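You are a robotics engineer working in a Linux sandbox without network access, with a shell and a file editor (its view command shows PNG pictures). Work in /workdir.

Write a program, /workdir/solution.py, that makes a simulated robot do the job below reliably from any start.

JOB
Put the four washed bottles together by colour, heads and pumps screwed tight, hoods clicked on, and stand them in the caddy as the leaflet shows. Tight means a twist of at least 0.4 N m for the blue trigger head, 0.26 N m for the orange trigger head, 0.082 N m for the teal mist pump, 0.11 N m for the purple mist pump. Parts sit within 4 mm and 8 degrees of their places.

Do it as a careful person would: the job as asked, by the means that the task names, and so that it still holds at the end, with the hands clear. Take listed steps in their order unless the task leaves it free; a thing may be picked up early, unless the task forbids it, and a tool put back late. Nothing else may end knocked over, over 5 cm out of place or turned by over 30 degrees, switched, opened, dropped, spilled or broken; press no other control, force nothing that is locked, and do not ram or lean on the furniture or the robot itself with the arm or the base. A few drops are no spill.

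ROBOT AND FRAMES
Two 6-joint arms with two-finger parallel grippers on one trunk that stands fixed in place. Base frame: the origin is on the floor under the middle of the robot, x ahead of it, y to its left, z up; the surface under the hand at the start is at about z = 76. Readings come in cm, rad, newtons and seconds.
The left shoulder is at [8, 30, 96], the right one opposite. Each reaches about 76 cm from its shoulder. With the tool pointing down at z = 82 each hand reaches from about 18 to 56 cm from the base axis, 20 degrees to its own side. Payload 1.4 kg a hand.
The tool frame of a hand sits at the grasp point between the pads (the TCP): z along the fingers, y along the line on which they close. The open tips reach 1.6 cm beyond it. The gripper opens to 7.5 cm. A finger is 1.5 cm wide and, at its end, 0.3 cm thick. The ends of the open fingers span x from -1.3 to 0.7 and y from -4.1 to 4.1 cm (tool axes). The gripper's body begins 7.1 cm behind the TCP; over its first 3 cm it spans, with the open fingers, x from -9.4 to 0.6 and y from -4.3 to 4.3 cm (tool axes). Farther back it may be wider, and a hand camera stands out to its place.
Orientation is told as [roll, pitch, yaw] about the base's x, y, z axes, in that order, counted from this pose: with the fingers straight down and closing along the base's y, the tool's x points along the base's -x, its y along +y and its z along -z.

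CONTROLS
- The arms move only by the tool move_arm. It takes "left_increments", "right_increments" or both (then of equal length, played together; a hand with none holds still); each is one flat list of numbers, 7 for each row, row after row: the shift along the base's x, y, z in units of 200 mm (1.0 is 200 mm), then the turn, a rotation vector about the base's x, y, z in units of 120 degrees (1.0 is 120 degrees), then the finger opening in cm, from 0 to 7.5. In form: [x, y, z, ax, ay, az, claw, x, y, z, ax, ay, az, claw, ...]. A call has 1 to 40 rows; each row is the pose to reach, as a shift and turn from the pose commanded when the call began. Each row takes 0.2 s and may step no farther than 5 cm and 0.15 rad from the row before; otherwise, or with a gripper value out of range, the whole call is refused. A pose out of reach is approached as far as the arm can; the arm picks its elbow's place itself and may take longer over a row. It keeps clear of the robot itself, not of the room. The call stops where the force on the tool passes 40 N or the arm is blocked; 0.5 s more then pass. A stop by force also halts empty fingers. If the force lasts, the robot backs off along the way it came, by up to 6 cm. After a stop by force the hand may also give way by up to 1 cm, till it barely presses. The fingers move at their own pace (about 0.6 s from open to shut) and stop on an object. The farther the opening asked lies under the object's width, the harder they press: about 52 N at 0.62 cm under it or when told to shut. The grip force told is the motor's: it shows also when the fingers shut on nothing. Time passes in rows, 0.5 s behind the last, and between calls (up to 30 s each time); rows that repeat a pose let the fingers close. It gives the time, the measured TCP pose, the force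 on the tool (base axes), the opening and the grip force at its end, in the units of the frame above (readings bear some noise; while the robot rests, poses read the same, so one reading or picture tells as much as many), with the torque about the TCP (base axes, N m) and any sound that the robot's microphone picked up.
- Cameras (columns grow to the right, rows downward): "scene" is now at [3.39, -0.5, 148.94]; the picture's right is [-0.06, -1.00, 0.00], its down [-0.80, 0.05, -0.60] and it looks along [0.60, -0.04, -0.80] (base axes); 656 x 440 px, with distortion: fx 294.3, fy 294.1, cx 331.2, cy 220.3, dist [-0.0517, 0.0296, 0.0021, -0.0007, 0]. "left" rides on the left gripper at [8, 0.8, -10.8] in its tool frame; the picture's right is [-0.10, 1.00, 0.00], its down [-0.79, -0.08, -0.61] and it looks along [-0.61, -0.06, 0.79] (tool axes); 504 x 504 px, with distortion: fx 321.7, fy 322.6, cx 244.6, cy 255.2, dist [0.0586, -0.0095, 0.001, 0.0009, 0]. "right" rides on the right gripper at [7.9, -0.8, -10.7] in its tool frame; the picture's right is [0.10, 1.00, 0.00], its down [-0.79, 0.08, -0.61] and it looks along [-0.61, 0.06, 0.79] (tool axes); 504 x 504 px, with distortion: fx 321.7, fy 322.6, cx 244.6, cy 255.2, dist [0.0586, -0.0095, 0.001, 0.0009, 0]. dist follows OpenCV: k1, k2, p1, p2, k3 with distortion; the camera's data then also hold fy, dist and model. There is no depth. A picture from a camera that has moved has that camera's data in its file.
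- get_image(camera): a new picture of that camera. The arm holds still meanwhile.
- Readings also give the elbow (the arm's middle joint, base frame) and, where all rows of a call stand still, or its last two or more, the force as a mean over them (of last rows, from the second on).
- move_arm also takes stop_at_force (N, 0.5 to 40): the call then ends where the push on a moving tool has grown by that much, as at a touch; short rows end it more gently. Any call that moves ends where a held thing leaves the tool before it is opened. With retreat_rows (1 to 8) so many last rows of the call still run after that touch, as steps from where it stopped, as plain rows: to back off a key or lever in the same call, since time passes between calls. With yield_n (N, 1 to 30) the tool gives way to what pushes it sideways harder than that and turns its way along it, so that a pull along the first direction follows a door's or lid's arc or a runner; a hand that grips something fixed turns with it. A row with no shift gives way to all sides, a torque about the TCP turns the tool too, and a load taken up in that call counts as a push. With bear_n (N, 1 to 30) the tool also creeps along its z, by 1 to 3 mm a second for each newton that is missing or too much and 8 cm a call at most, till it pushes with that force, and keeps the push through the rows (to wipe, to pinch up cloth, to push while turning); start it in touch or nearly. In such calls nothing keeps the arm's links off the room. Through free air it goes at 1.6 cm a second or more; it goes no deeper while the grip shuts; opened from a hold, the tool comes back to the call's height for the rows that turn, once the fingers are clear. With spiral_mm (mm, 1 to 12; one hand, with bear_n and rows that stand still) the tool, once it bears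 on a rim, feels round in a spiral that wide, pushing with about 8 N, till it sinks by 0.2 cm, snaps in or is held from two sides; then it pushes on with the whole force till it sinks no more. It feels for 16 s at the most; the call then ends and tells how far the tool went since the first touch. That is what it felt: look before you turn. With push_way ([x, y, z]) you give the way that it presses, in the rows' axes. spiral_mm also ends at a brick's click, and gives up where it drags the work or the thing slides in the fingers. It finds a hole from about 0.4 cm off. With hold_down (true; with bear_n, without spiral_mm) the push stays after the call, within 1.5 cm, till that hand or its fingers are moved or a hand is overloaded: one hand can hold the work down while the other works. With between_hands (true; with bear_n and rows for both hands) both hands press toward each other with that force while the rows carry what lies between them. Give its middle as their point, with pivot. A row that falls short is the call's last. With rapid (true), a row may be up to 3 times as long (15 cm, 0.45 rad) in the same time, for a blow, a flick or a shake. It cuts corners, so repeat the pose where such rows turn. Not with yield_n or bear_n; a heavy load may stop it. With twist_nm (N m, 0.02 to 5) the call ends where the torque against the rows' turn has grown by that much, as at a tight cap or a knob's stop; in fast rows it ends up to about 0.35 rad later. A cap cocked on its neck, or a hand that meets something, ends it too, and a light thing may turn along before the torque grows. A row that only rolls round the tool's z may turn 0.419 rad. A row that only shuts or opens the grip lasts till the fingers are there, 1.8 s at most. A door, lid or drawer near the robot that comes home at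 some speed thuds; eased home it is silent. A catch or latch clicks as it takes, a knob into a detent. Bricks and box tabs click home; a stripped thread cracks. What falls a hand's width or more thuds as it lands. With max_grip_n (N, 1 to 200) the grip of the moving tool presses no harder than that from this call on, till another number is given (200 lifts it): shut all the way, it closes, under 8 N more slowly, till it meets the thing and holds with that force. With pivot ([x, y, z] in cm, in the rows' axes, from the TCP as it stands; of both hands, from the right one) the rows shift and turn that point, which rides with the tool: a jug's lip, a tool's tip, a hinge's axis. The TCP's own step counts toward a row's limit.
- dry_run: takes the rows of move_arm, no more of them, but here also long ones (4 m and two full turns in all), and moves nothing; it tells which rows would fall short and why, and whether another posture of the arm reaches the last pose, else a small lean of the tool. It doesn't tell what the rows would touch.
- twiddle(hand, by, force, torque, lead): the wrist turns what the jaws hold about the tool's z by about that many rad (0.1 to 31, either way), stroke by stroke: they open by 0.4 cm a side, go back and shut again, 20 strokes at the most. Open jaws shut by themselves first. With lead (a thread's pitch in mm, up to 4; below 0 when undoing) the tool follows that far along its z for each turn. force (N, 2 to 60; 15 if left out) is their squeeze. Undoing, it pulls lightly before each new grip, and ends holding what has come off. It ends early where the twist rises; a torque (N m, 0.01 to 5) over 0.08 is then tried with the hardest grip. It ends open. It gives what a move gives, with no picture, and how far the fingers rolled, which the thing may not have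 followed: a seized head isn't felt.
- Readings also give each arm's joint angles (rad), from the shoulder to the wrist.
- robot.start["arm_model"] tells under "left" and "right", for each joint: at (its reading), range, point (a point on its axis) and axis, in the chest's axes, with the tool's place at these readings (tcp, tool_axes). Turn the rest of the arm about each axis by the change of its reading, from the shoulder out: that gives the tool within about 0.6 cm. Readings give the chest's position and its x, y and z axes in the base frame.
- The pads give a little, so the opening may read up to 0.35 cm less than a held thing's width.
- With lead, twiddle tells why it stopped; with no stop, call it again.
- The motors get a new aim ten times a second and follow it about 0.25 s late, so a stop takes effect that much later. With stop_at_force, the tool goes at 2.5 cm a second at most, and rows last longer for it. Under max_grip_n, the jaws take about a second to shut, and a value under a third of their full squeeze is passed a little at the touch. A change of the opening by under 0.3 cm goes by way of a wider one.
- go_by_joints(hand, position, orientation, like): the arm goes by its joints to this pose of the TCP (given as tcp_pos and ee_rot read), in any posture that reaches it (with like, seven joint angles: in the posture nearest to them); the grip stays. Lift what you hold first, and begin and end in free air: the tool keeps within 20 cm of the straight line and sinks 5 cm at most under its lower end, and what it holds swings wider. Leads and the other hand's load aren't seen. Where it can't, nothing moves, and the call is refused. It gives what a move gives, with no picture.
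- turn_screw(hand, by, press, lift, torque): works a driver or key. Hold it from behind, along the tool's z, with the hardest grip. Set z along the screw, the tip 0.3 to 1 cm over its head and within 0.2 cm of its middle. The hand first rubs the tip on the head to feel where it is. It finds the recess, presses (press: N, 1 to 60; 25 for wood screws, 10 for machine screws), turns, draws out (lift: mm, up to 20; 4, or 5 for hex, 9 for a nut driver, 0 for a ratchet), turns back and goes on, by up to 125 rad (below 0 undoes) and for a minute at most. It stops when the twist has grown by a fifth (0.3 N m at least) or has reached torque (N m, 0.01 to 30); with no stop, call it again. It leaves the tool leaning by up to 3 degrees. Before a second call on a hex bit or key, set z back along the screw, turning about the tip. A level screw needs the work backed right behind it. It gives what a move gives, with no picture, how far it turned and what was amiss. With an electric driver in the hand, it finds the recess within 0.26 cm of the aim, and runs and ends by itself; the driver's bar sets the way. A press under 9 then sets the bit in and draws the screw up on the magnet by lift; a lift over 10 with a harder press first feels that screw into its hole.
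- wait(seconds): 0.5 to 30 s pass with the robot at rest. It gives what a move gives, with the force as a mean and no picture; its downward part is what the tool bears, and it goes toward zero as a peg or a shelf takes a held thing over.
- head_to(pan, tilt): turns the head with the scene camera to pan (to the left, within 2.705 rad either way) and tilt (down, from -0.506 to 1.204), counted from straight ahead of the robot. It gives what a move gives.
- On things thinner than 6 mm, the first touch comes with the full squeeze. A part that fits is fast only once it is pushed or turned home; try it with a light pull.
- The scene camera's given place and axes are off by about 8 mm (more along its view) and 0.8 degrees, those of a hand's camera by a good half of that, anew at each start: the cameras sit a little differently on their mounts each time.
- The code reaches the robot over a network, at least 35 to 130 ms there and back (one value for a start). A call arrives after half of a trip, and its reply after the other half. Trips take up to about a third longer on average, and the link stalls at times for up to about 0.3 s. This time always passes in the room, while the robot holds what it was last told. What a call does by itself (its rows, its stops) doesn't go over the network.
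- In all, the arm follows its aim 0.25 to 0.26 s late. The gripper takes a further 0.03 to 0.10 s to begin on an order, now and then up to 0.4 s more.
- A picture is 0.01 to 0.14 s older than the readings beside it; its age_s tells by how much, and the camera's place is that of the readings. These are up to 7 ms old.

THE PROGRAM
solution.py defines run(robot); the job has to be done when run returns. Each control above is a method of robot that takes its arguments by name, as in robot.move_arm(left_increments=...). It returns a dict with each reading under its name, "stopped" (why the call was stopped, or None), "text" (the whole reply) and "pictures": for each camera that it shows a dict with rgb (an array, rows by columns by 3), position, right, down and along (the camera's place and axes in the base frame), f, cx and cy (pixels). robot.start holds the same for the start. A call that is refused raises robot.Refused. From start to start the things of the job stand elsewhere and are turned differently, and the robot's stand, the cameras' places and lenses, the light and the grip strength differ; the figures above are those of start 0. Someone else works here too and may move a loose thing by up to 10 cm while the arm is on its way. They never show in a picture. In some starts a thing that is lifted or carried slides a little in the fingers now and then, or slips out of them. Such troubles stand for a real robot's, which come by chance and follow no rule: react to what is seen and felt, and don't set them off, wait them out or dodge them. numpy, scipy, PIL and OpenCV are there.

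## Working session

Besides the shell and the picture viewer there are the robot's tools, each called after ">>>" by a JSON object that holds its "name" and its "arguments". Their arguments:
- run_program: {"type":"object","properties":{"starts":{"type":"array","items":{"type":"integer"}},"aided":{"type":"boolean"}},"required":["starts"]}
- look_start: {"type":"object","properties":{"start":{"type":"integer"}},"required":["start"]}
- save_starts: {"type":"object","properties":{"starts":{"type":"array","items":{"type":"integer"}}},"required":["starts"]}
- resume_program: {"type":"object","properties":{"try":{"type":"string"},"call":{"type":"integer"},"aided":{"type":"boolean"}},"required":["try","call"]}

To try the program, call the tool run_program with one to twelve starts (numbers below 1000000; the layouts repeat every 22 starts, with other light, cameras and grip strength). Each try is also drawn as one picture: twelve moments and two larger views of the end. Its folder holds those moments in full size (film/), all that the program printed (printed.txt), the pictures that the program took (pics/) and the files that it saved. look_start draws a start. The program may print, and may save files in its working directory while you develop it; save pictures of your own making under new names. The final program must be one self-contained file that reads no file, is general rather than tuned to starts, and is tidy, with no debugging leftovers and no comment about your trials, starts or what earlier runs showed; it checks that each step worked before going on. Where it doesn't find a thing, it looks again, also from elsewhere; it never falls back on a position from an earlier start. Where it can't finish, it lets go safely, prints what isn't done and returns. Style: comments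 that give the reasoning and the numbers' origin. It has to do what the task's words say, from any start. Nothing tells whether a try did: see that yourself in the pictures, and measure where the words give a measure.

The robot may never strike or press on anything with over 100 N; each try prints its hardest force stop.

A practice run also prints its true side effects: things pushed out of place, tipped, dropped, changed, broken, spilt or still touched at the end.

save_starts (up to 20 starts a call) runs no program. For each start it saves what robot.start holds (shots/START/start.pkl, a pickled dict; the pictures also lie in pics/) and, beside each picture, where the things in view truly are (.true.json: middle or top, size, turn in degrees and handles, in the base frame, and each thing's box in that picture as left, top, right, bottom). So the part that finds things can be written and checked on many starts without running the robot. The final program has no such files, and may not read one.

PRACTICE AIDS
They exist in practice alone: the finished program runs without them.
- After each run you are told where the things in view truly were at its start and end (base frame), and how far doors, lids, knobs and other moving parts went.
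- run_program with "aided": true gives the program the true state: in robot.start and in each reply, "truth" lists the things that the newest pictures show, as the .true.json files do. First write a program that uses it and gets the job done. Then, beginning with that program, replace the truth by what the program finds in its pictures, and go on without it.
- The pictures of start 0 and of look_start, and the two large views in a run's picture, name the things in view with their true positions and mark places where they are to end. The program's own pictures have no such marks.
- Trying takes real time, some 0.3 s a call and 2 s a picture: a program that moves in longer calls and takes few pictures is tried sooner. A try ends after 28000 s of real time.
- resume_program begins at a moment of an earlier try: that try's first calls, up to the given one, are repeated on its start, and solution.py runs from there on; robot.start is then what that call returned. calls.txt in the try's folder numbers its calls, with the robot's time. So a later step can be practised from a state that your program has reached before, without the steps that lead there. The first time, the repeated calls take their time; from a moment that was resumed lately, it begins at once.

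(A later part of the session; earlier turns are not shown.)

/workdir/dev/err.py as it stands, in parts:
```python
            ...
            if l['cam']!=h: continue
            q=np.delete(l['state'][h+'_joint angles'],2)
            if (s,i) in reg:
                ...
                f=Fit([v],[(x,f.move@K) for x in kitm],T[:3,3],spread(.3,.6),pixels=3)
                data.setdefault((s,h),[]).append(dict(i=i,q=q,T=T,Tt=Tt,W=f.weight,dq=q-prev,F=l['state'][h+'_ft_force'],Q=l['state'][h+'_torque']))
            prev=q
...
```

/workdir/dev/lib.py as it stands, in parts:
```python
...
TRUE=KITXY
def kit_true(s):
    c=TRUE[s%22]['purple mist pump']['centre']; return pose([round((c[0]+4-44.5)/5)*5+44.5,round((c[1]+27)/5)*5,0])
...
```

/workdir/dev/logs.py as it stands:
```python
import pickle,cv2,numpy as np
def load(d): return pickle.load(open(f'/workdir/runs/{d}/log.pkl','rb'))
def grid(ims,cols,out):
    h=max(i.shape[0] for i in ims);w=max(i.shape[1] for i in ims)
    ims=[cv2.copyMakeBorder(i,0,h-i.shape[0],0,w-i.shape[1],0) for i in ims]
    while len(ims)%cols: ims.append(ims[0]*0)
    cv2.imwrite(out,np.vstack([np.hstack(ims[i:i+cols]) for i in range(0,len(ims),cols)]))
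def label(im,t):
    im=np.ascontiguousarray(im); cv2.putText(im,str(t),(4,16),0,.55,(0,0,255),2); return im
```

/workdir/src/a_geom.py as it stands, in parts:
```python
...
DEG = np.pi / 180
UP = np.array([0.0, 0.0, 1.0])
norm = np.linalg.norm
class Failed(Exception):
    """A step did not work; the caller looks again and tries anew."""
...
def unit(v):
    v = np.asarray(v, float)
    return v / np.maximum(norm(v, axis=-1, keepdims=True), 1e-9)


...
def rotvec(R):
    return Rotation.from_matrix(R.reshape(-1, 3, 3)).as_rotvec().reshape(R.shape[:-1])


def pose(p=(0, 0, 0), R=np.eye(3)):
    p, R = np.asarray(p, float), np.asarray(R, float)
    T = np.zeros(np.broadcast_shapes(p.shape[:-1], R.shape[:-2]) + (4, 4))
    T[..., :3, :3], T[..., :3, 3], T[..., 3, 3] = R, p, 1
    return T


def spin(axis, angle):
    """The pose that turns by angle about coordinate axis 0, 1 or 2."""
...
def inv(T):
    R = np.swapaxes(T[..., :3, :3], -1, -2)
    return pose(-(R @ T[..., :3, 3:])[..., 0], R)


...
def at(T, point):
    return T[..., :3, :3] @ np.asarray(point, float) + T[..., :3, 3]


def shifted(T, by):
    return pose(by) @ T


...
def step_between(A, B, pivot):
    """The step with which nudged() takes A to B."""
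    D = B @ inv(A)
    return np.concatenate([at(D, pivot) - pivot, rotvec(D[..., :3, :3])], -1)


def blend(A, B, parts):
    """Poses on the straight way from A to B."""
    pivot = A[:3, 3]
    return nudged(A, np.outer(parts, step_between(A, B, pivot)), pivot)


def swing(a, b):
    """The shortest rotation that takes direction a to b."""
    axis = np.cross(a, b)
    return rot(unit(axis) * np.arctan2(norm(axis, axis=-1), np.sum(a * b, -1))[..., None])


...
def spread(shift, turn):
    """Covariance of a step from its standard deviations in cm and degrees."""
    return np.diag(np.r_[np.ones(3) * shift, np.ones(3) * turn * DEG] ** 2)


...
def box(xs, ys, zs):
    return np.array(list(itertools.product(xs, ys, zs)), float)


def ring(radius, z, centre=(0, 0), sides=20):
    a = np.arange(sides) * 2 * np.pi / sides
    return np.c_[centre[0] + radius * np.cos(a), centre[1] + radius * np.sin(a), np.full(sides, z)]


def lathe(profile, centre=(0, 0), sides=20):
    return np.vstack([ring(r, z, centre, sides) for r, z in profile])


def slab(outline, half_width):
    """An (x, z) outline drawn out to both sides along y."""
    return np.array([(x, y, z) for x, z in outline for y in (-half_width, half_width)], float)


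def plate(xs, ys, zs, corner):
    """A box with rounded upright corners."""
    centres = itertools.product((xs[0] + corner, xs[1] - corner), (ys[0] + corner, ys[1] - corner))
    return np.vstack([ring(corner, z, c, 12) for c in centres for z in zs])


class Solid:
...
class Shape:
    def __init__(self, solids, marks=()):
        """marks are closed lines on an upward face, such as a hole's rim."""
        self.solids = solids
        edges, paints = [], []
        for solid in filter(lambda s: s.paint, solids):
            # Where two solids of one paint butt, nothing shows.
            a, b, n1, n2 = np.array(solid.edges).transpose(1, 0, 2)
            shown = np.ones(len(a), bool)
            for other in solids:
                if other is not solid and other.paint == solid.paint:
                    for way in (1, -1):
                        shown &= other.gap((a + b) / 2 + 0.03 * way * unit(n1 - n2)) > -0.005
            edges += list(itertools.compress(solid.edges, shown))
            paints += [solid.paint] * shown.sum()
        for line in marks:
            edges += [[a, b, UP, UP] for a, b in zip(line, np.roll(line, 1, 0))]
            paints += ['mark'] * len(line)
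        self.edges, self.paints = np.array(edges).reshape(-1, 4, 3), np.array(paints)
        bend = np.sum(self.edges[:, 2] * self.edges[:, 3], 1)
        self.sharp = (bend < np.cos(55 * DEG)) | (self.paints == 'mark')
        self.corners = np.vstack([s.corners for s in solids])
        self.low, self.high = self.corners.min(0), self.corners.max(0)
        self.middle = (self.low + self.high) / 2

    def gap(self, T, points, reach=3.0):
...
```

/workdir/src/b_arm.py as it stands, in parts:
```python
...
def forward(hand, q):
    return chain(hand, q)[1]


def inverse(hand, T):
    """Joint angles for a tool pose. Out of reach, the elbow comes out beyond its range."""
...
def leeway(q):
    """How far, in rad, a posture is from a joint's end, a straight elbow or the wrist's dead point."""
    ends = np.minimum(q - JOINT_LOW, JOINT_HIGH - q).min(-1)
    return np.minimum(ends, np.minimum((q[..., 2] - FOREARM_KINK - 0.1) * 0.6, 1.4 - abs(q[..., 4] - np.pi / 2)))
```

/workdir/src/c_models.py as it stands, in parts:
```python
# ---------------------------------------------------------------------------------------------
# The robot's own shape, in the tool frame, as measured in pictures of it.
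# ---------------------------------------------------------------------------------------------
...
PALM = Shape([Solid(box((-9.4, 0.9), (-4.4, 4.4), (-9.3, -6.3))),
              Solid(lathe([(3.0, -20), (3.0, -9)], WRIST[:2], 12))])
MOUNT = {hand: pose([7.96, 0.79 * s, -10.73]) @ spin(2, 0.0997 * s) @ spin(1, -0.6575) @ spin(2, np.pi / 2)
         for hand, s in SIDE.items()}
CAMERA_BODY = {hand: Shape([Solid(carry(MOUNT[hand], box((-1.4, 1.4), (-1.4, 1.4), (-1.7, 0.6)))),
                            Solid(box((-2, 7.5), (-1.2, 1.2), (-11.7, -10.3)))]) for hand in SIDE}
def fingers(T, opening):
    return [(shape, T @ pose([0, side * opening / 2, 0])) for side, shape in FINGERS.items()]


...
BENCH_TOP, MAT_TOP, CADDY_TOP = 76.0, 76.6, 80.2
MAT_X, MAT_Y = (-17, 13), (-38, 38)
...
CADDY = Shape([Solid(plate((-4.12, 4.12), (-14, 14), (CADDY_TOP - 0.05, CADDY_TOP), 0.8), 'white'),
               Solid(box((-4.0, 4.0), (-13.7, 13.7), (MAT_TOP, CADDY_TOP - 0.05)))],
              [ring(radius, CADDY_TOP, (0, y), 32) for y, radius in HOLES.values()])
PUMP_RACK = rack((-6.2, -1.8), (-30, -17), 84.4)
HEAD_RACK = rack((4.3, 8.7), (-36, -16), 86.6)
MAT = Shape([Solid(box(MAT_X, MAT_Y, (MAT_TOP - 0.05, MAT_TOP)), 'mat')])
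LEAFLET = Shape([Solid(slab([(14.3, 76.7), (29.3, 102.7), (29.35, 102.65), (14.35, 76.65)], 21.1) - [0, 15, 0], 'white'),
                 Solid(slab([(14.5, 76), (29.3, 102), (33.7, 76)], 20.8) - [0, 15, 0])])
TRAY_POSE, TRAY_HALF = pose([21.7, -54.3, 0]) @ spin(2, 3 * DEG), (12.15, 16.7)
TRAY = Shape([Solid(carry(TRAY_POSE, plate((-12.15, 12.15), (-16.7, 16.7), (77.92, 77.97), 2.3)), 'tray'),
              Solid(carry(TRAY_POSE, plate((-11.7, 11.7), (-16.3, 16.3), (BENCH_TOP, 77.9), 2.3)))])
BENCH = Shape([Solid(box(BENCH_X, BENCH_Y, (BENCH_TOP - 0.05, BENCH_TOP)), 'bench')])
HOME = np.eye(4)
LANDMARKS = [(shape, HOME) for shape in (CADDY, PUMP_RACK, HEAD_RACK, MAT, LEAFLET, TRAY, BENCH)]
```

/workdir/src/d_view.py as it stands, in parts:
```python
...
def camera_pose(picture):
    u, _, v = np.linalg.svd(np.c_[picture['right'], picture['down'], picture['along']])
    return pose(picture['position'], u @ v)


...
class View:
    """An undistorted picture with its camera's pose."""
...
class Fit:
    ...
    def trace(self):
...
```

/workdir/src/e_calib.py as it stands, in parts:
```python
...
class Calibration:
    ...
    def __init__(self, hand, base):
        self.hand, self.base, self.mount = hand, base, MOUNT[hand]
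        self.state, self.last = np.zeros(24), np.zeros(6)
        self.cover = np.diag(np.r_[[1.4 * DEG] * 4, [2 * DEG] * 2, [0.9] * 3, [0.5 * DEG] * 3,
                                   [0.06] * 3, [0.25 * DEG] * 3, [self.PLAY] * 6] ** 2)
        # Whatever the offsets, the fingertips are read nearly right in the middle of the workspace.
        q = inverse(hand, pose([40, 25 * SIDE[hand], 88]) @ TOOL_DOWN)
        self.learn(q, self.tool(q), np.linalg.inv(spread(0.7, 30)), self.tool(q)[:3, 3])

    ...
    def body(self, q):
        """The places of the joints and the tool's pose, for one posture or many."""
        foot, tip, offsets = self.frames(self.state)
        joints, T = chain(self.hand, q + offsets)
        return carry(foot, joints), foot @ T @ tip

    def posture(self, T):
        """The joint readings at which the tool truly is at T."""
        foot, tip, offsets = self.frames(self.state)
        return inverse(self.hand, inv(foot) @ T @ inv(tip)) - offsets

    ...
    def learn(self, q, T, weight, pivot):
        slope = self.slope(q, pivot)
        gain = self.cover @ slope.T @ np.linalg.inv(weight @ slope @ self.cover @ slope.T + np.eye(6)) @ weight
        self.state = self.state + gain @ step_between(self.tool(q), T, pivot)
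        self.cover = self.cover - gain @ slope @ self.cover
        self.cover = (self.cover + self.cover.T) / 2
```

View /workdir/v/a.png

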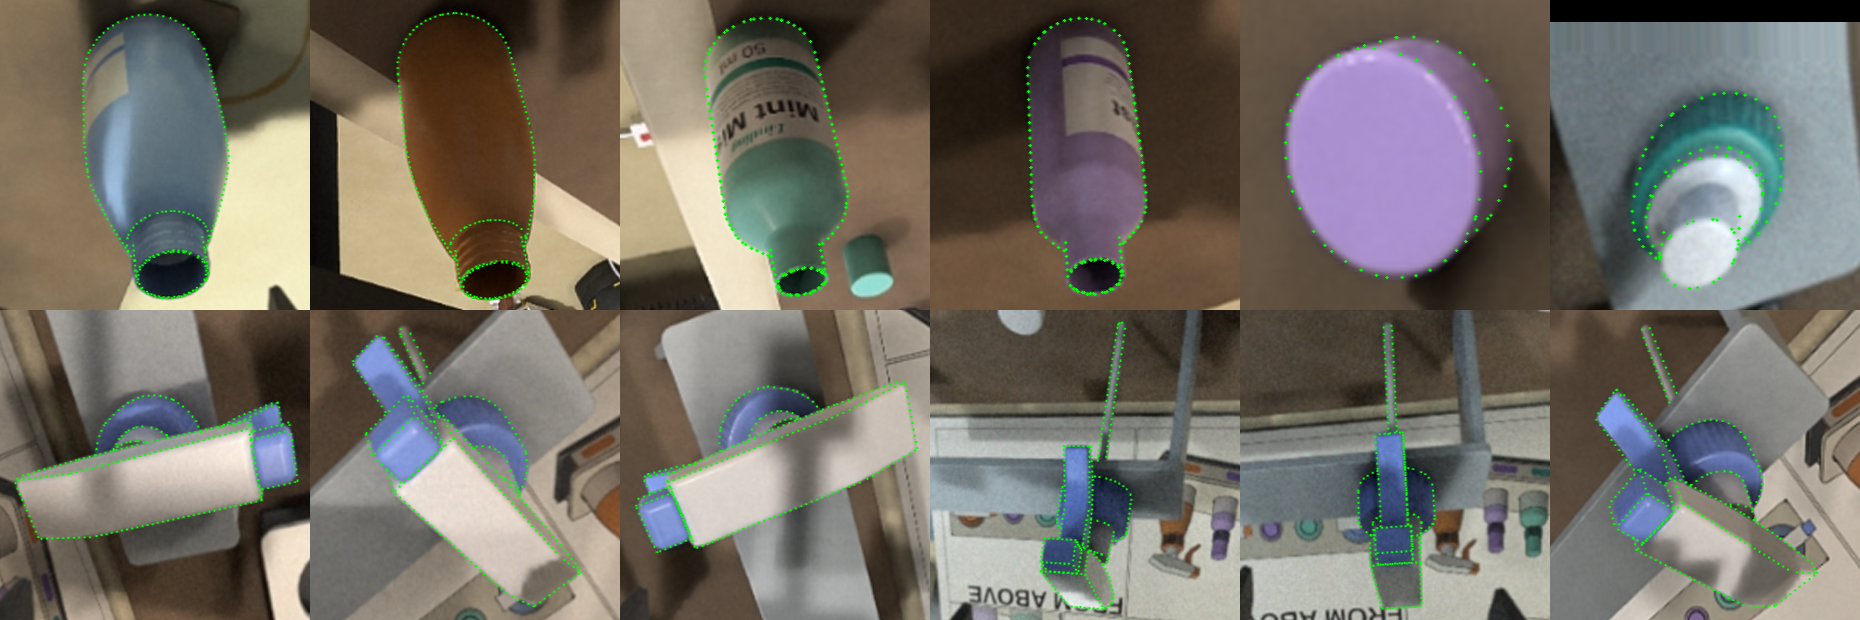

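```bash
cd /workdir; python - <<'E'
p='src/c_models.py'; s=open(p).read()
i=s.index("TRAY_POSE, TRAY_HALF"); j=s.index("BENCH = Shape")
s=s[:i]+'''TRAY_POSE = pose([21.7, -54.3, 0]) @ spin(2, 3 * DEG)
TRAY_RIM = Shape([Solid(plate((-12.15, 12.15), (-16.7, 16.7), (77.92, 77.97), 2.3), 'tray')])
TRAY = Shape([Solid(box(xs, ys, (BENCH_TOP, top))) for xs, ys, top in (
    ((-12.1, -11.2), (-16.5, 16.5), 78), ((11.2, 12.1), (-16.5, 16.5), 78), ((-12, 12), (-16.7, -15.7), 78),
    ((-12, 12), (15.7, 16.7), 78), ((-12, 12), (-16.5, 16.5), 76.3))])
'''+s[j:]
s=s.replace("LANDMARKS = [(shape, HOME) for shape in (CADDY, PUMP_RACK, HEAD_RACK, MAT, LEAFLET, TRAY, BENCH)]\n",
'''FURNITURE = [(shape, HOME) for shape in (CADDY, PUMP_RACK, HEAD_RACK, LEAFLET)]
LANDMARKS = FURNITURE + [(MAT, HOME), (BENCH, HOME), (TRAY_RIM, TRAY_POSE)]
# Sponge, basin, funnel, soap, beaker and brush as generous drums, then the wall and the side table.
CLUTTER = [(Shape([Solid(lathe([(radius, BENCH_TOP), (radius, BENCH_TOP + height)], (x, y), 10))]), HOME)
           for x, y, radius, height in ((20.5, 53, 6.3, 3.5), (43, 47, 14, 11), (36, 11, 4.5, 10),
                                        (46, 21.5, 4.5, 17), (47, -56, 4.5, 11), (46, -69, 6, 5))]
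CLUTTER += [(Shape([Solid(box(*spans))]), HOME) for spans in (((51, 70), (-99, 99), (70, 170)),
                                                              ((-20, 20), (62, 99), (70, 81)))]
FIXTURES = FURNITURE + CLUTTER + [(TRAY, TRAY_POSE)]


def ground(points, border=0.0):
    """Height of the mat or the bench under points."""
    x, y = points[..., 0], points[..., 1]
    on_mat = (x > MAT_X[0] - border) & (x < MAT_X[1] + border) & (abs(y) < MAT_Y[1] + border)
    return np.where(on_mat, MAT_TOP, BENCH_TOP)


# ---------------------------------------------------------------------------------------------
# The parts. Each has its z along its axis, from a bottle's bottom or the lower rim of a collar
# or hood; a trigger head's nozzle points along its x.
# ---------------------------------------------------------------------------------------------

# Profile as (radius, z), then the neck's radius and the height of its lip.
BODIES = {
    'blue': ([(2.3, 0), (2.82, 0.5), (2.82, 4.9), (2.73, 6.5), (2.19, 8.3), (1.43, 10.3)], 1.21, 11.75),
    'orange': ([(2.03, 0), (2.56, 0.5), (2.56, 4.9), (2.46, 6.5), (2.08, 8.3), (1.39, 10.25)], 1.21, 11.75),
    'teal': ([(1.53, 0), (1.91, 0.4), (1.91, 6.1), (1.76, 6.6), (1.3, 7.1), (0.8, 7.5)], 0.74, 8.85),
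    'purple': ([(1.23, 0), (1.62, 0.4), (1.62, 6.05), (1.56, 6.6), (1.23, 7.1), (0.8, 7.5)], 0.74, 8.85)}
CLOSURE = {'teal': 'pump', 'purple': 'pump', 'blue': 'head', 'orange': 'head'}
TUBE = {'pump': 6.8, 'head': 9.1}
SEAT = {'pump': 7.75, 'head': 10.25}  # a tight collar's lower rim above the bottle's bottom
HOOD_SEAT = SEAT['pump'] + 1.44


def pieces(kind, colour):
    """A part's solids as (points, paint), and its handles as (what, lowest z, highest z, width)."""
    if kind == 'body':
        profile, neck, lip = BODIES[colour]
        return ([(lathe(profile), colour), (lathe([(neck, profile[-1][1]), (neck, lip)]), colour)],
                [('body', 0.6, 6.3, 2 * profile[1][0]), ('neck', profile[-1][1] + 0.1, lip, 2 * neck)])
    if kind == 'hood':
        return [(lathe([(1.09, 0), (1.09, 2.33)]), colour)], [('hood', 0, 2.33, 2.18)]
    if kind == 'pump':
        return ([(lathe([(1.17, 0), (1.17, 1.32), (1.05, 1.44)]), colour),
                 (lathe([(0.9, 1.44), (0.9, 1.76), (0.57, 1.93)]), 'white'),
                 (lathe([(0.57, 1.93), (0.57, 3.2)], sides=12), 'white'),
                 (lathe([(0.15, -TUBE[kind]), (0.15, 0)], sides=8), 'tube')],
                [('collar', 0, 1.35, 2.34)])
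    shroud = [(-3.26, 3.75), (-3.23, 4.21), (-1.21, 5.16), (3.55, 5.16), (3.55, 4.12), (0.5, 3.56), (-1.5, 3.5)]
    knee = [(2.99, 2.1), (2.45, 2.0)]
    return ([(lathe([(1.66, 0), (1.66, 1.57), (1.51, 1.72)]), colour),
             (lathe([(1.06, 1.72), (0.95, 3.12)], sides=14), 'white'), (slab(shroud, 0.88), 'white'),
             (box((3.55, 4.5), (-0.61, 0.61), (4.22, 5.14)), colour),
             (slab([(2.21, 3.8), (3.1, 3.8)] + knee, 0.5), colour),
             (slab(knee + [(3.06, 0.99), (4.05, 0.23), (4.27, 0.45)], 0.5), colour),
             (lathe([(0.2, -TUBE[kind]), (0.2, 0)], sides=8), 'tube')],
            [('collar', 0, 1.6, 3.32), ('shroud', 3.6, 5.16, 1.76), ('tube', -TUBE[kind], -0.5, 0.4)])


@lru_cache(None)
def model(colour, kinds):
    """The shape of one part, or of a bottle with further parts on it, with its handles."""
    solids, handles, marks = [], [], []
    for k, kind in enumerate(kinds):
        z = SEAT.get(kind, HOOD_SEAT) if k else 0
        own, grips = pieces(kind, colour)
        hidden = (('tube',) if k else ()) + (('white',) if 'hood' in kinds else ())
        solids += [Solid(points + z * UP, paint) for points, paint in own if paint not in hidden]
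        handles += [(what, low + z, high + z, width) for what, low, high, width in grips
                    if len(kinds) == 1 or what in ('body', 'collar', 'shroud')]
    if kinds == ('body',):
        marks = [ring(BODIES[colour][1] - 0.06, BODIES[colour][2])]
    shape = Shape(solids, marks)
    shape.handles = handles
    return shape
''')
open(p,'w').write(s)
E
cat > src/f_cell.py <<'E'


# ---------------------------------------------------------------------------------------------
# The robot and what is known of the things round it
# ---------------------------------------------------------------------------------------------

FULL_OPEN = 7.5
PARKED = np.array([-0.9, -0.2, 1.7, 1.0, 1.57, 0.0])  # raised and swung aside, off the scene camera's view
# Pillars under the shoulders and the camera mast, in the base frame.
TRUNK = Shape([Solid(lathe([(radius, 70), (radius, top)], centre, 10))
               for centre, radius, top in (((6, 30), 6.5, 101), ((6, -30), 6.5, 101), ((0, 0), 6, 160))])
# The finger racks fill the foot of a hand camera's picture from side to side.
FINGER_RACKS = Shape([Solid(box((-9, 1), (-12, 12), (-9, -6.3)))])


class Thing:
    """A loose part. A bottle's kinds grow as further parts go on it."""

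    def __init__(self, colour, kind):
        self.colour, self.kinds = colour, (kind,)
        self.pose = None
        self.cover = spread(0.5, 5)  # covariance of the pose, as a step about the thing's middle
        self.inspected = self.tight = self.stowed = False

    def __str__(self):
        return f"{self.colour} {'bottle' if len(self.kinds) > 1 else self.kinds[0]}"

    @property
    def shape(self):
        return model(self.colour, self.kinds)

    @property
    def middle(self):
        return at(self.pose, self.shape.centre)

    @property
    def round(self):
        return 'head' not in self.kinds


class Arm(Calibration):
    def __init__(self, hand, base):
        super().__init__(hand, base)
        self.claw = FULL_OPEN  # the opening last asked for
        self.held = self.grip = None  # the thing in the fingers and its pose in the tool frame

    def read(self, reply):
        def value(name):
            return np.array(reply[f'{self.hand}_{name}'], float)
        self.reading = pose(value('tcp_pos'), Rotation.from_euler('xyz', value('ee_rot')).as_matrix()) @ TOOL_DOWN
        self.q = np.delete(value('joint angles'), 2)
        self.opening = float(value('opening'))
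        self.force, self.torque = value('ft_force'), value('torque')
        self.follow(self.q)
        self.locate()

    def locate(self):
        self.pose = self.tool(self.q)
        if self.held:
            self.held.pose = self.pose @ self.grip

    def shapes(self, q=None, opening=None):
        """The arm as an obstacle."""
        joints, T = self.body(self.q if q is None else q)
        motor = joints[3] + np.outer([3.5, 9], self.motor_way(joints))
        links = [(joints[0], joints[1], 4.5), (joints[1], joints[2], 4), (joints[2], joints[3], 3.8), (*motor, 3.8)]
        found = [(rod(round(norm(b - a)), radius), pose(a, swing(UP, unit(b - a)))) for a, b, radius in links]
        return found + fingers(T, self.opening if opening is None else opening) + [(PALM, T), (CAMERA_BODY[self.hand], T)]

    def motor_way(self, joints):
        """The side bend's motor stands off the wrist point along that joint's axis."""
        across = unit(np.cross(joints[..., 1, :] - joints[..., 0, :], joints[..., 2, :] - joints[..., 1, :]))
        return np.cross(unit(joints[..., 3, :] - joints[..., 2, :]), across)


@lru_cache(None)
def rod(length, radius):
    return Shape([Solid(lathe([(radius, -1), (radius, length + 1)], sides=8))])


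class Cell:
    """Moves the arms, takes pictures, and keeps the poses of arms and things in the kit frame."""

    def __init__(self, robot):
        self.robot, self.things = robot, []
        self.arms = {hand: Arm(hand, HOME) for hand in SIDE}
        self.read(robot.start)

    def read(self, reply):
        self.reply = reply
        for arm in self.arms.values():
            arm.read(reply)
        return reply

    def other(self, arm):
        return self.arms[OTHER[arm.hand]]

    def loose(self, *without):
        return [(t.shape, t.pose) for t in self.things if t.pose is not None and t not in without]

    def play(self, arm, postures, **options):
        """Runs through postures, one a row. Returns why the robot stopped, or None."""
        poses = forward(arm.hand, postures)
        while len(poses):
            # A call ends before half a turn, where its rotation vectors would flip.
            turns = rotvec(poses[:40, :3, :3] @ arm.reading[:3, :3].T)
            count = int(np.argmax(np.r_[norm(turns, axis=1) > 2.9, True]))
            rows = np.c_[(poses[:count, :3, 3] - arm.reading[:3, 3]) / 20, turns[:count] / (120 * DEG),
                         np.full(count, arm.claw)]
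            self.read(self.robot.move_arm(**{f'{arm.hand}_increments': rows.ravel().tolist()}, **options))
            if self.reply['stopped']:
                return self.reply['stopped']
            poses = poses[count:]

    def follow(self, arm, path, speed=1.0, **options):
        """Follows a dense path of postures. At speed 1 a row goes 3.5 cm or 0.12 rad, well inside
        the rows' limits; the first and last rows are shorter, so as not to fling what is held."""
        path = np.vstack([arm.q, path])
        T = forward(arm.hand, path)
        turns = norm(rotvec(T[1:, :3, :3] @ np.swapaxes(T[:-1, :3, :3], 1, 2)), axis=1)
        effort = np.max([norm(np.diff(T[:, :3, 3], axis=0), axis=1) / 3.5, turns / 0.12,
                         abs(np.diff(path, axis=0)).max(1) / 0.16], 0)
        effort = np.r_[0, np.cumsum(effort + 1e-9)] / speed
        steps = np.r_[0.5, np.ones(max(0, int(np.ceil(effort[-1])) - 1)), 0.5]
        stops = np.cumsum(steps) / steps.sum() * effort[-1]
        return self.play(arm, np.transpose([np.interp(stops, effort, joint) for joint in path.T]), **options)

    def line(self, arm, T, speed=0.35, **options):
        """Moves the tool straight to T."""
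        path = arm.posture(blend(arm.pose, T, np.linspace(0, 1, 25)[1:]))
        if leeway(path).min() < min(0, leeway(arm.q)) - 0.02:
            raise Failed(f'the {arm.hand} arm cannot go straight there')
        return self.follow(arm, path, speed, **options)

    def settle(self, arm, T, tolerance=0.07):
        """The soft joints stop short; rows count from the last command, so asking for the rest helps."""
        for _ in range(3):
            error = step_between(arm.pose, T, T[:3, 3])
            if norm(error[:3]) < tolerance and norm(error[3:]) < 0.7 * DEG:
                break
            self.line(arm, T)

    def jaws(self, arm, opening, force=200):
        arm.claw = float(np.clip(opening, 0, FULL_OPEN))
        self.read(self.robot.move_arm(**{f'{arm.hand}_increments': [0] * 6 + [arm.claw]}, max_grip_n=force))

    def picture(self, camera):
        return self.robot.get_image(camera=camera)['pictures'][camera]

    def hand_view(self, arm):
        """A picture from a hand. The furniture in it tells where that hand truly is."""
        view = View(self.picture(arm.hand), arm.pose @ arm.mount)
        tool = inv(arm.mount)
        view.robot = [(s, T, 0.12) for s, T in fingers(tool, arm.opening) + [(PALM, tool), (FINGER_RACKS, tool)]]
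        blockers = [(s, T, 0.2) for s, T in self.loose() + self.other(arm).shapes()]
        pivot = arm.pose[:3, 3]
        doubt = 1.5 * arm.doubt(arm.q, pivot)
        tries = 4 if np.trace(doubt[:3, :3]) > 0.3 else 1
        fit = max((Fit([view], LANDMARKS, pivot, doubt, blockers) for _ in range(tries)), key=lambda f: f.support)
        if fit.support > 0.6 and fit.count > 50:
            arm.learn(arm.q, inv(fit.move) @ arm.pose, fit.weight / 2, pivot)
            arm.locate()
        view.pose = arm.pose @ arm.mount
        self.dress(view, [self.other(arm)])
        return view

    def dress(self, view, arms):
        """Notes which parts of the robot stand in a view's way."""
        view.robot += [(s, inv(view.pose) @ T, 0.3) for arm in arms for s, T in arm.shapes()]

    def scene_view(self):
        picture = self.picture('scene')
        view = View(picture, self.arms['left'].base @ camera_pose(picture))
        self.dress(view, self.arms.values())
        blockers = [(s, T, 0.2) for s, T in self.loose()]
        fit = max((Fit([view], LANDMARKS, view.pose[:3, 3], spread(0.8, 0.8), blockers) for _ in range(2)),
                  key=lambda f: f.support)
        if fit.support > 0.6:
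            view.pose = inv(fit.move) @ view.pose
        return view

    def find_kit(self):
        """Finds the caddy and its surroundings anywhere in front of the robot, and so the robot's
        place in the kit frame. The bench is level, which leaves x, y and the turn."""
        picture = self.picture('scene')
        view = View(picture, camera_pose(picture))
        self.dress(view, self.arms.values())
        best = None
        for x, y in itertools.product((42, 49, 56), (-14, -7, 0, 7)):
            kit = pose([x, y, 0])
            for cover in (spread([3, 3, 0.6], [0.6, 0.6, 2]), spread(0.6, 0.6)):
                fit = Fit([view], [(s, kit @ T) for s, T in LANDMARKS], at(kit, 78 * UP), cover)
                kit = fit.move @ kit
            if best is None or fit.support > best[0]:
                best = fit.support, kit
        if best[0] < 0.7:
            return False
        camera = inv(best[1]) @ view.pose
        turn = spin(2, rotvec(best[1][:3, :3].T)[2])
        base = shifted(turn, (camera[:3, 3] - at(turn, view.pose[:3, 3])) * [1, 1, 0])
        self.arms = {hand: Arm(hand, base) for hand in SIDE}
        self.read(self.reply)
        return True

    def find_fingers(self, arm):
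        """A hand camera sits up to a centimetre from its nominal place; the open fingers show how."""
        view = View(self.picture(arm.hand), MOUNT[arm.hand])
        roots = [(Shape([Solid(box((-9.4, 1.5), (-9, 9), (-9, -5)))]), HOME, 0)]
        fit = max((Fit([view], fingers(HOME, arm.opening), view.pose[:3, 3], spread(0.45, 0.4), roots, 3)
                   for _ in range(4)), key=lambda f: f.support)
        arm.mount = inv(fit.move) @ view.pose
        return fit.support > 0.85
E
python - <<'E'
p='/workdir/src/a_geom.py'; s=open(p).read()
s=s.replace("        self.middle = (self.low + self.high) / 2\n","        bulk = np.vstack([s.corners for s in solids if s.paint != 'tube'])\n        self.centre = (bulk.min(0) + bulk.max(0)) / 2 * UP\n")
open(p,'w').write(s)
p='/workdir/src/e_calib.py'; s=open(p).read()
s=s.replace("spread(0.7, 30)","spread([0.9, 0.9, 0.6], 30)").replace("[0.9] * 3, [0.5 * DEG] * 3","[1.1] * 3, [0.5 * DEG] * 3")
open(p,'w').write(s)
E
cd dev; cat > t4.py <<'E'
from lib import *
a=Arm('right',HOME); q=inverse('right',pose([40,-30,88])@TOOL_DOWN); j,T=a.body(q); print(j,a.motor_way(j),T[:3,0])
a=Arm('left',HOME); q=inverse('left',pose([40,30,88])@TOOL_DOWN); j,T=a.body(q); print(j,a.motor_way(j),T[:3,0])
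for s in range(22):
    K=kit_true(s); print(s,K[:2,3],' | '.join(f"{n.split()[0][0]}{n.split()[-1][:2]} {np.round(np.array(o['centre'][:2])-K[:2,3]).astype(int)}"+(f" t{o.get('tilt')}" if o.get('tilt')!=0 else '') for n,o in sorted(TRUE[s].items(),key=lambda x:x[0].split()[-1]) if n.split()[-1] in('body','hood','head')))
E
python t4.py
```

```text
[[  8.   -30.    96.  ]
 [ 20.24 -30.   119.39]
 [ 44.37 -30.   112.05]
 [ 44.37 -30.   104.66]] [1. 0. 0.] [-1.  0. -0.]
[[  8.    30.    96.  ]
 [ 20.24  30.   119.39]
 [ 44.37  30.   112.05]
 [ 44.37  30.   104.66]] [1. 0. 0.] [-1. -0. -0.]
0 [49.5  0. ] bbo [-8 22] | tbo [-15   6] | pbo [-8 35] | obo [ 0 36] | bhe [  6 -20] | ohe [  9 -30] t88 | tho [-14 -13] | pho [-16 -23]
1 [ 49.5 -15. ] bbo [ 3 28] | tbo [11 22] | pbo [11 14] | obo [-12  14] | bhe [  3 -21] t102 | ohe [  5 -40] t22 | tho [ -8 -16] | pho [-15 -25]
2 [44.5 -5. ] bbo [10 34] | tbo [19  8] t91 | pbo [-16  12] | obo [ 1 20] | bhe [ 10 -16] t99 | ohe [  8 -29] t107 | tho [-19 -22] | pho [-11 -28]
3 [ 44.5 -10. ] bbo [13 15] | tbo [-9 -6] | pbo [-15  18] | obo [-16   7] | bhe [  6 -20] | ohe [  8 -30] t91 | tho [-14 -17] | pho [-10 -25]
4 [49.5 -5. ] bbo [ 6 38] | tbo [-8 26] | pbo [-13  19] | obo [10 29] | bhe [  6 -20] | ohe [ 21 -46] t102 | tho [-19 -12] t90 | pho [-12 -28]
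5 [49.5 -5. ] bbo [-14   8] | tbo [-4 20] | pbo [-2 43] | obo [24 22] t101 | bhe [  4 -24] t102 | ohe [  6 -32] | tho [ -8 -12] | pho [-12 -28]
6 [ 49.5 -10. ] bbo [ 9 23] | tbo [-16  13] | pbo [-4 26] | obo [-4 36] | bhe [  3 -23] t102 | ohe [  3 -33] t102 | tho [-10 -20] | pho [-19 -25]
7 [ 49.5 -10. ] bbo [-14  19] | tbo [-10 -13] | pbo [10 14] | obo [-12   8] | bhe [  3 -22] t102 | ohe [  3 -36] t107 | tho [-16 -19] | pho [-15 -28]
8 [54.5 -5. ] bbo [12 31] | tbo [10 10] | pbo [-11  12] | obo [-5 38] | bhe [  2 -24] t102 | ohe [ -4 -42] t92 | tho [-15 -15] | pho [-16 -29]
9 [ 44.5 -15. ] bbo [24 17] t89 | tbo [-12  15] | pbo [-14  28] | obo [ 0 26] | bhe [  6 -20] | ohe [  2 -39] t102 | tho [-15 -22] | pho [-19 -26] t90
10 [49.5 -5. ] bbo [ 9 24] | tbo [-10  28] | pbo [-11  37] | obo [-9 14] | bhe [  9 -18] t101 | ohe [ 10 -34] t80 | tho [-10 -16] | pho [-15 -24]
11 [54.5  0. ] bbo [-10   4] | tbo [-9 31] | pbo [-16  20] | obo [-8 19] | bhe [  6 -20] | ohe [  0 -35] t102 | tho [-18 -18] | pho [-10 -29]
12 [54.5  5. ] bbo [-14  36] | tbo [-4 37] | pbo [19 13] t90 | obo [ 1 47] t101 | bhe [  3 -24] t102 | ohe [  4 -37] t102 | tho [ -8 -19] | pho [ -8 -32]
13 [49.5  0. ] bbo [-10  37] | tbo [-16  -6] | pbo [11 13] | obo [-10  17] | bhe [  6 -20] | ohe [  7 -54] t107 | tho [-19 -15] | pho [-11 -29]
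14 [49.5 -5. ] bbo [-1 20] | tbo [-16  -6] | pbo [19 27] t90 | obo [-3 36] | bhe [  4 -19] t43 | ohe [  2 -36] t96 | tho [-15 -20] | pho [ -8 -35]
15 [ 44.5 -15. ] bbo [ 9 14] | tbo [-16 -11] | pbo [-8 22] | obo [-15  15] | bhe [  6 -20] | ohe [  3 -37] t102 | tho [-12 -23] | pho [ -9 -31]
16 [44.5  0. ] bbo [11 15] | tbo [-13   0] | pbo [12 34] | obo [-9 35] | bhe [  6 -20] | ohe [ 10 -33] t80 | tho [-19 -15] | pho [-19 -20]
17 [44.5 -5. ] bbo [-10   3] | tbo [-13  20] | pbo [13 25] | obo [ 6 37] | bhe [  4 -23] t102 | ohe [  6 -32] | tho [-15 -15] | pho [-14 -28]
18 [44.5 -5. ] bbo [-5 49] t89 | tbo [-5 25] | pbo [-10  10] | obo [10 32] | bhe [ 10 -19] t102 | ohe [  1 -37] t102 | tho [-15 -19] | pho [ -8 -23]
19 [ 54.5 -10. ] bbo [-3 30] | tbo [-12  28] | pbo [-7 10] | obo [-16   5] | bhe [  6 -20] | ohe [  2 -32] t102 | tho [-11 -12] | pho [-11 -22]
20 [54.5  0. ] bbo [-12   6] | tbo [-14  22] | pbo [-13  16] | obo [ 5 23] | bhe [  6 -20] | ohe [-15 -41] t178 | tho [-16 -13] | pho [-10 -30]
21 [49.5 -5. ] bbo [13 12] | tbo [-13  -2] | pbo [-16  20] | obo [-9 36] | bhe [  6 -20] | ohe [  3 -31] t102 | tho [-15 -18] | pho [-11 -22]
```

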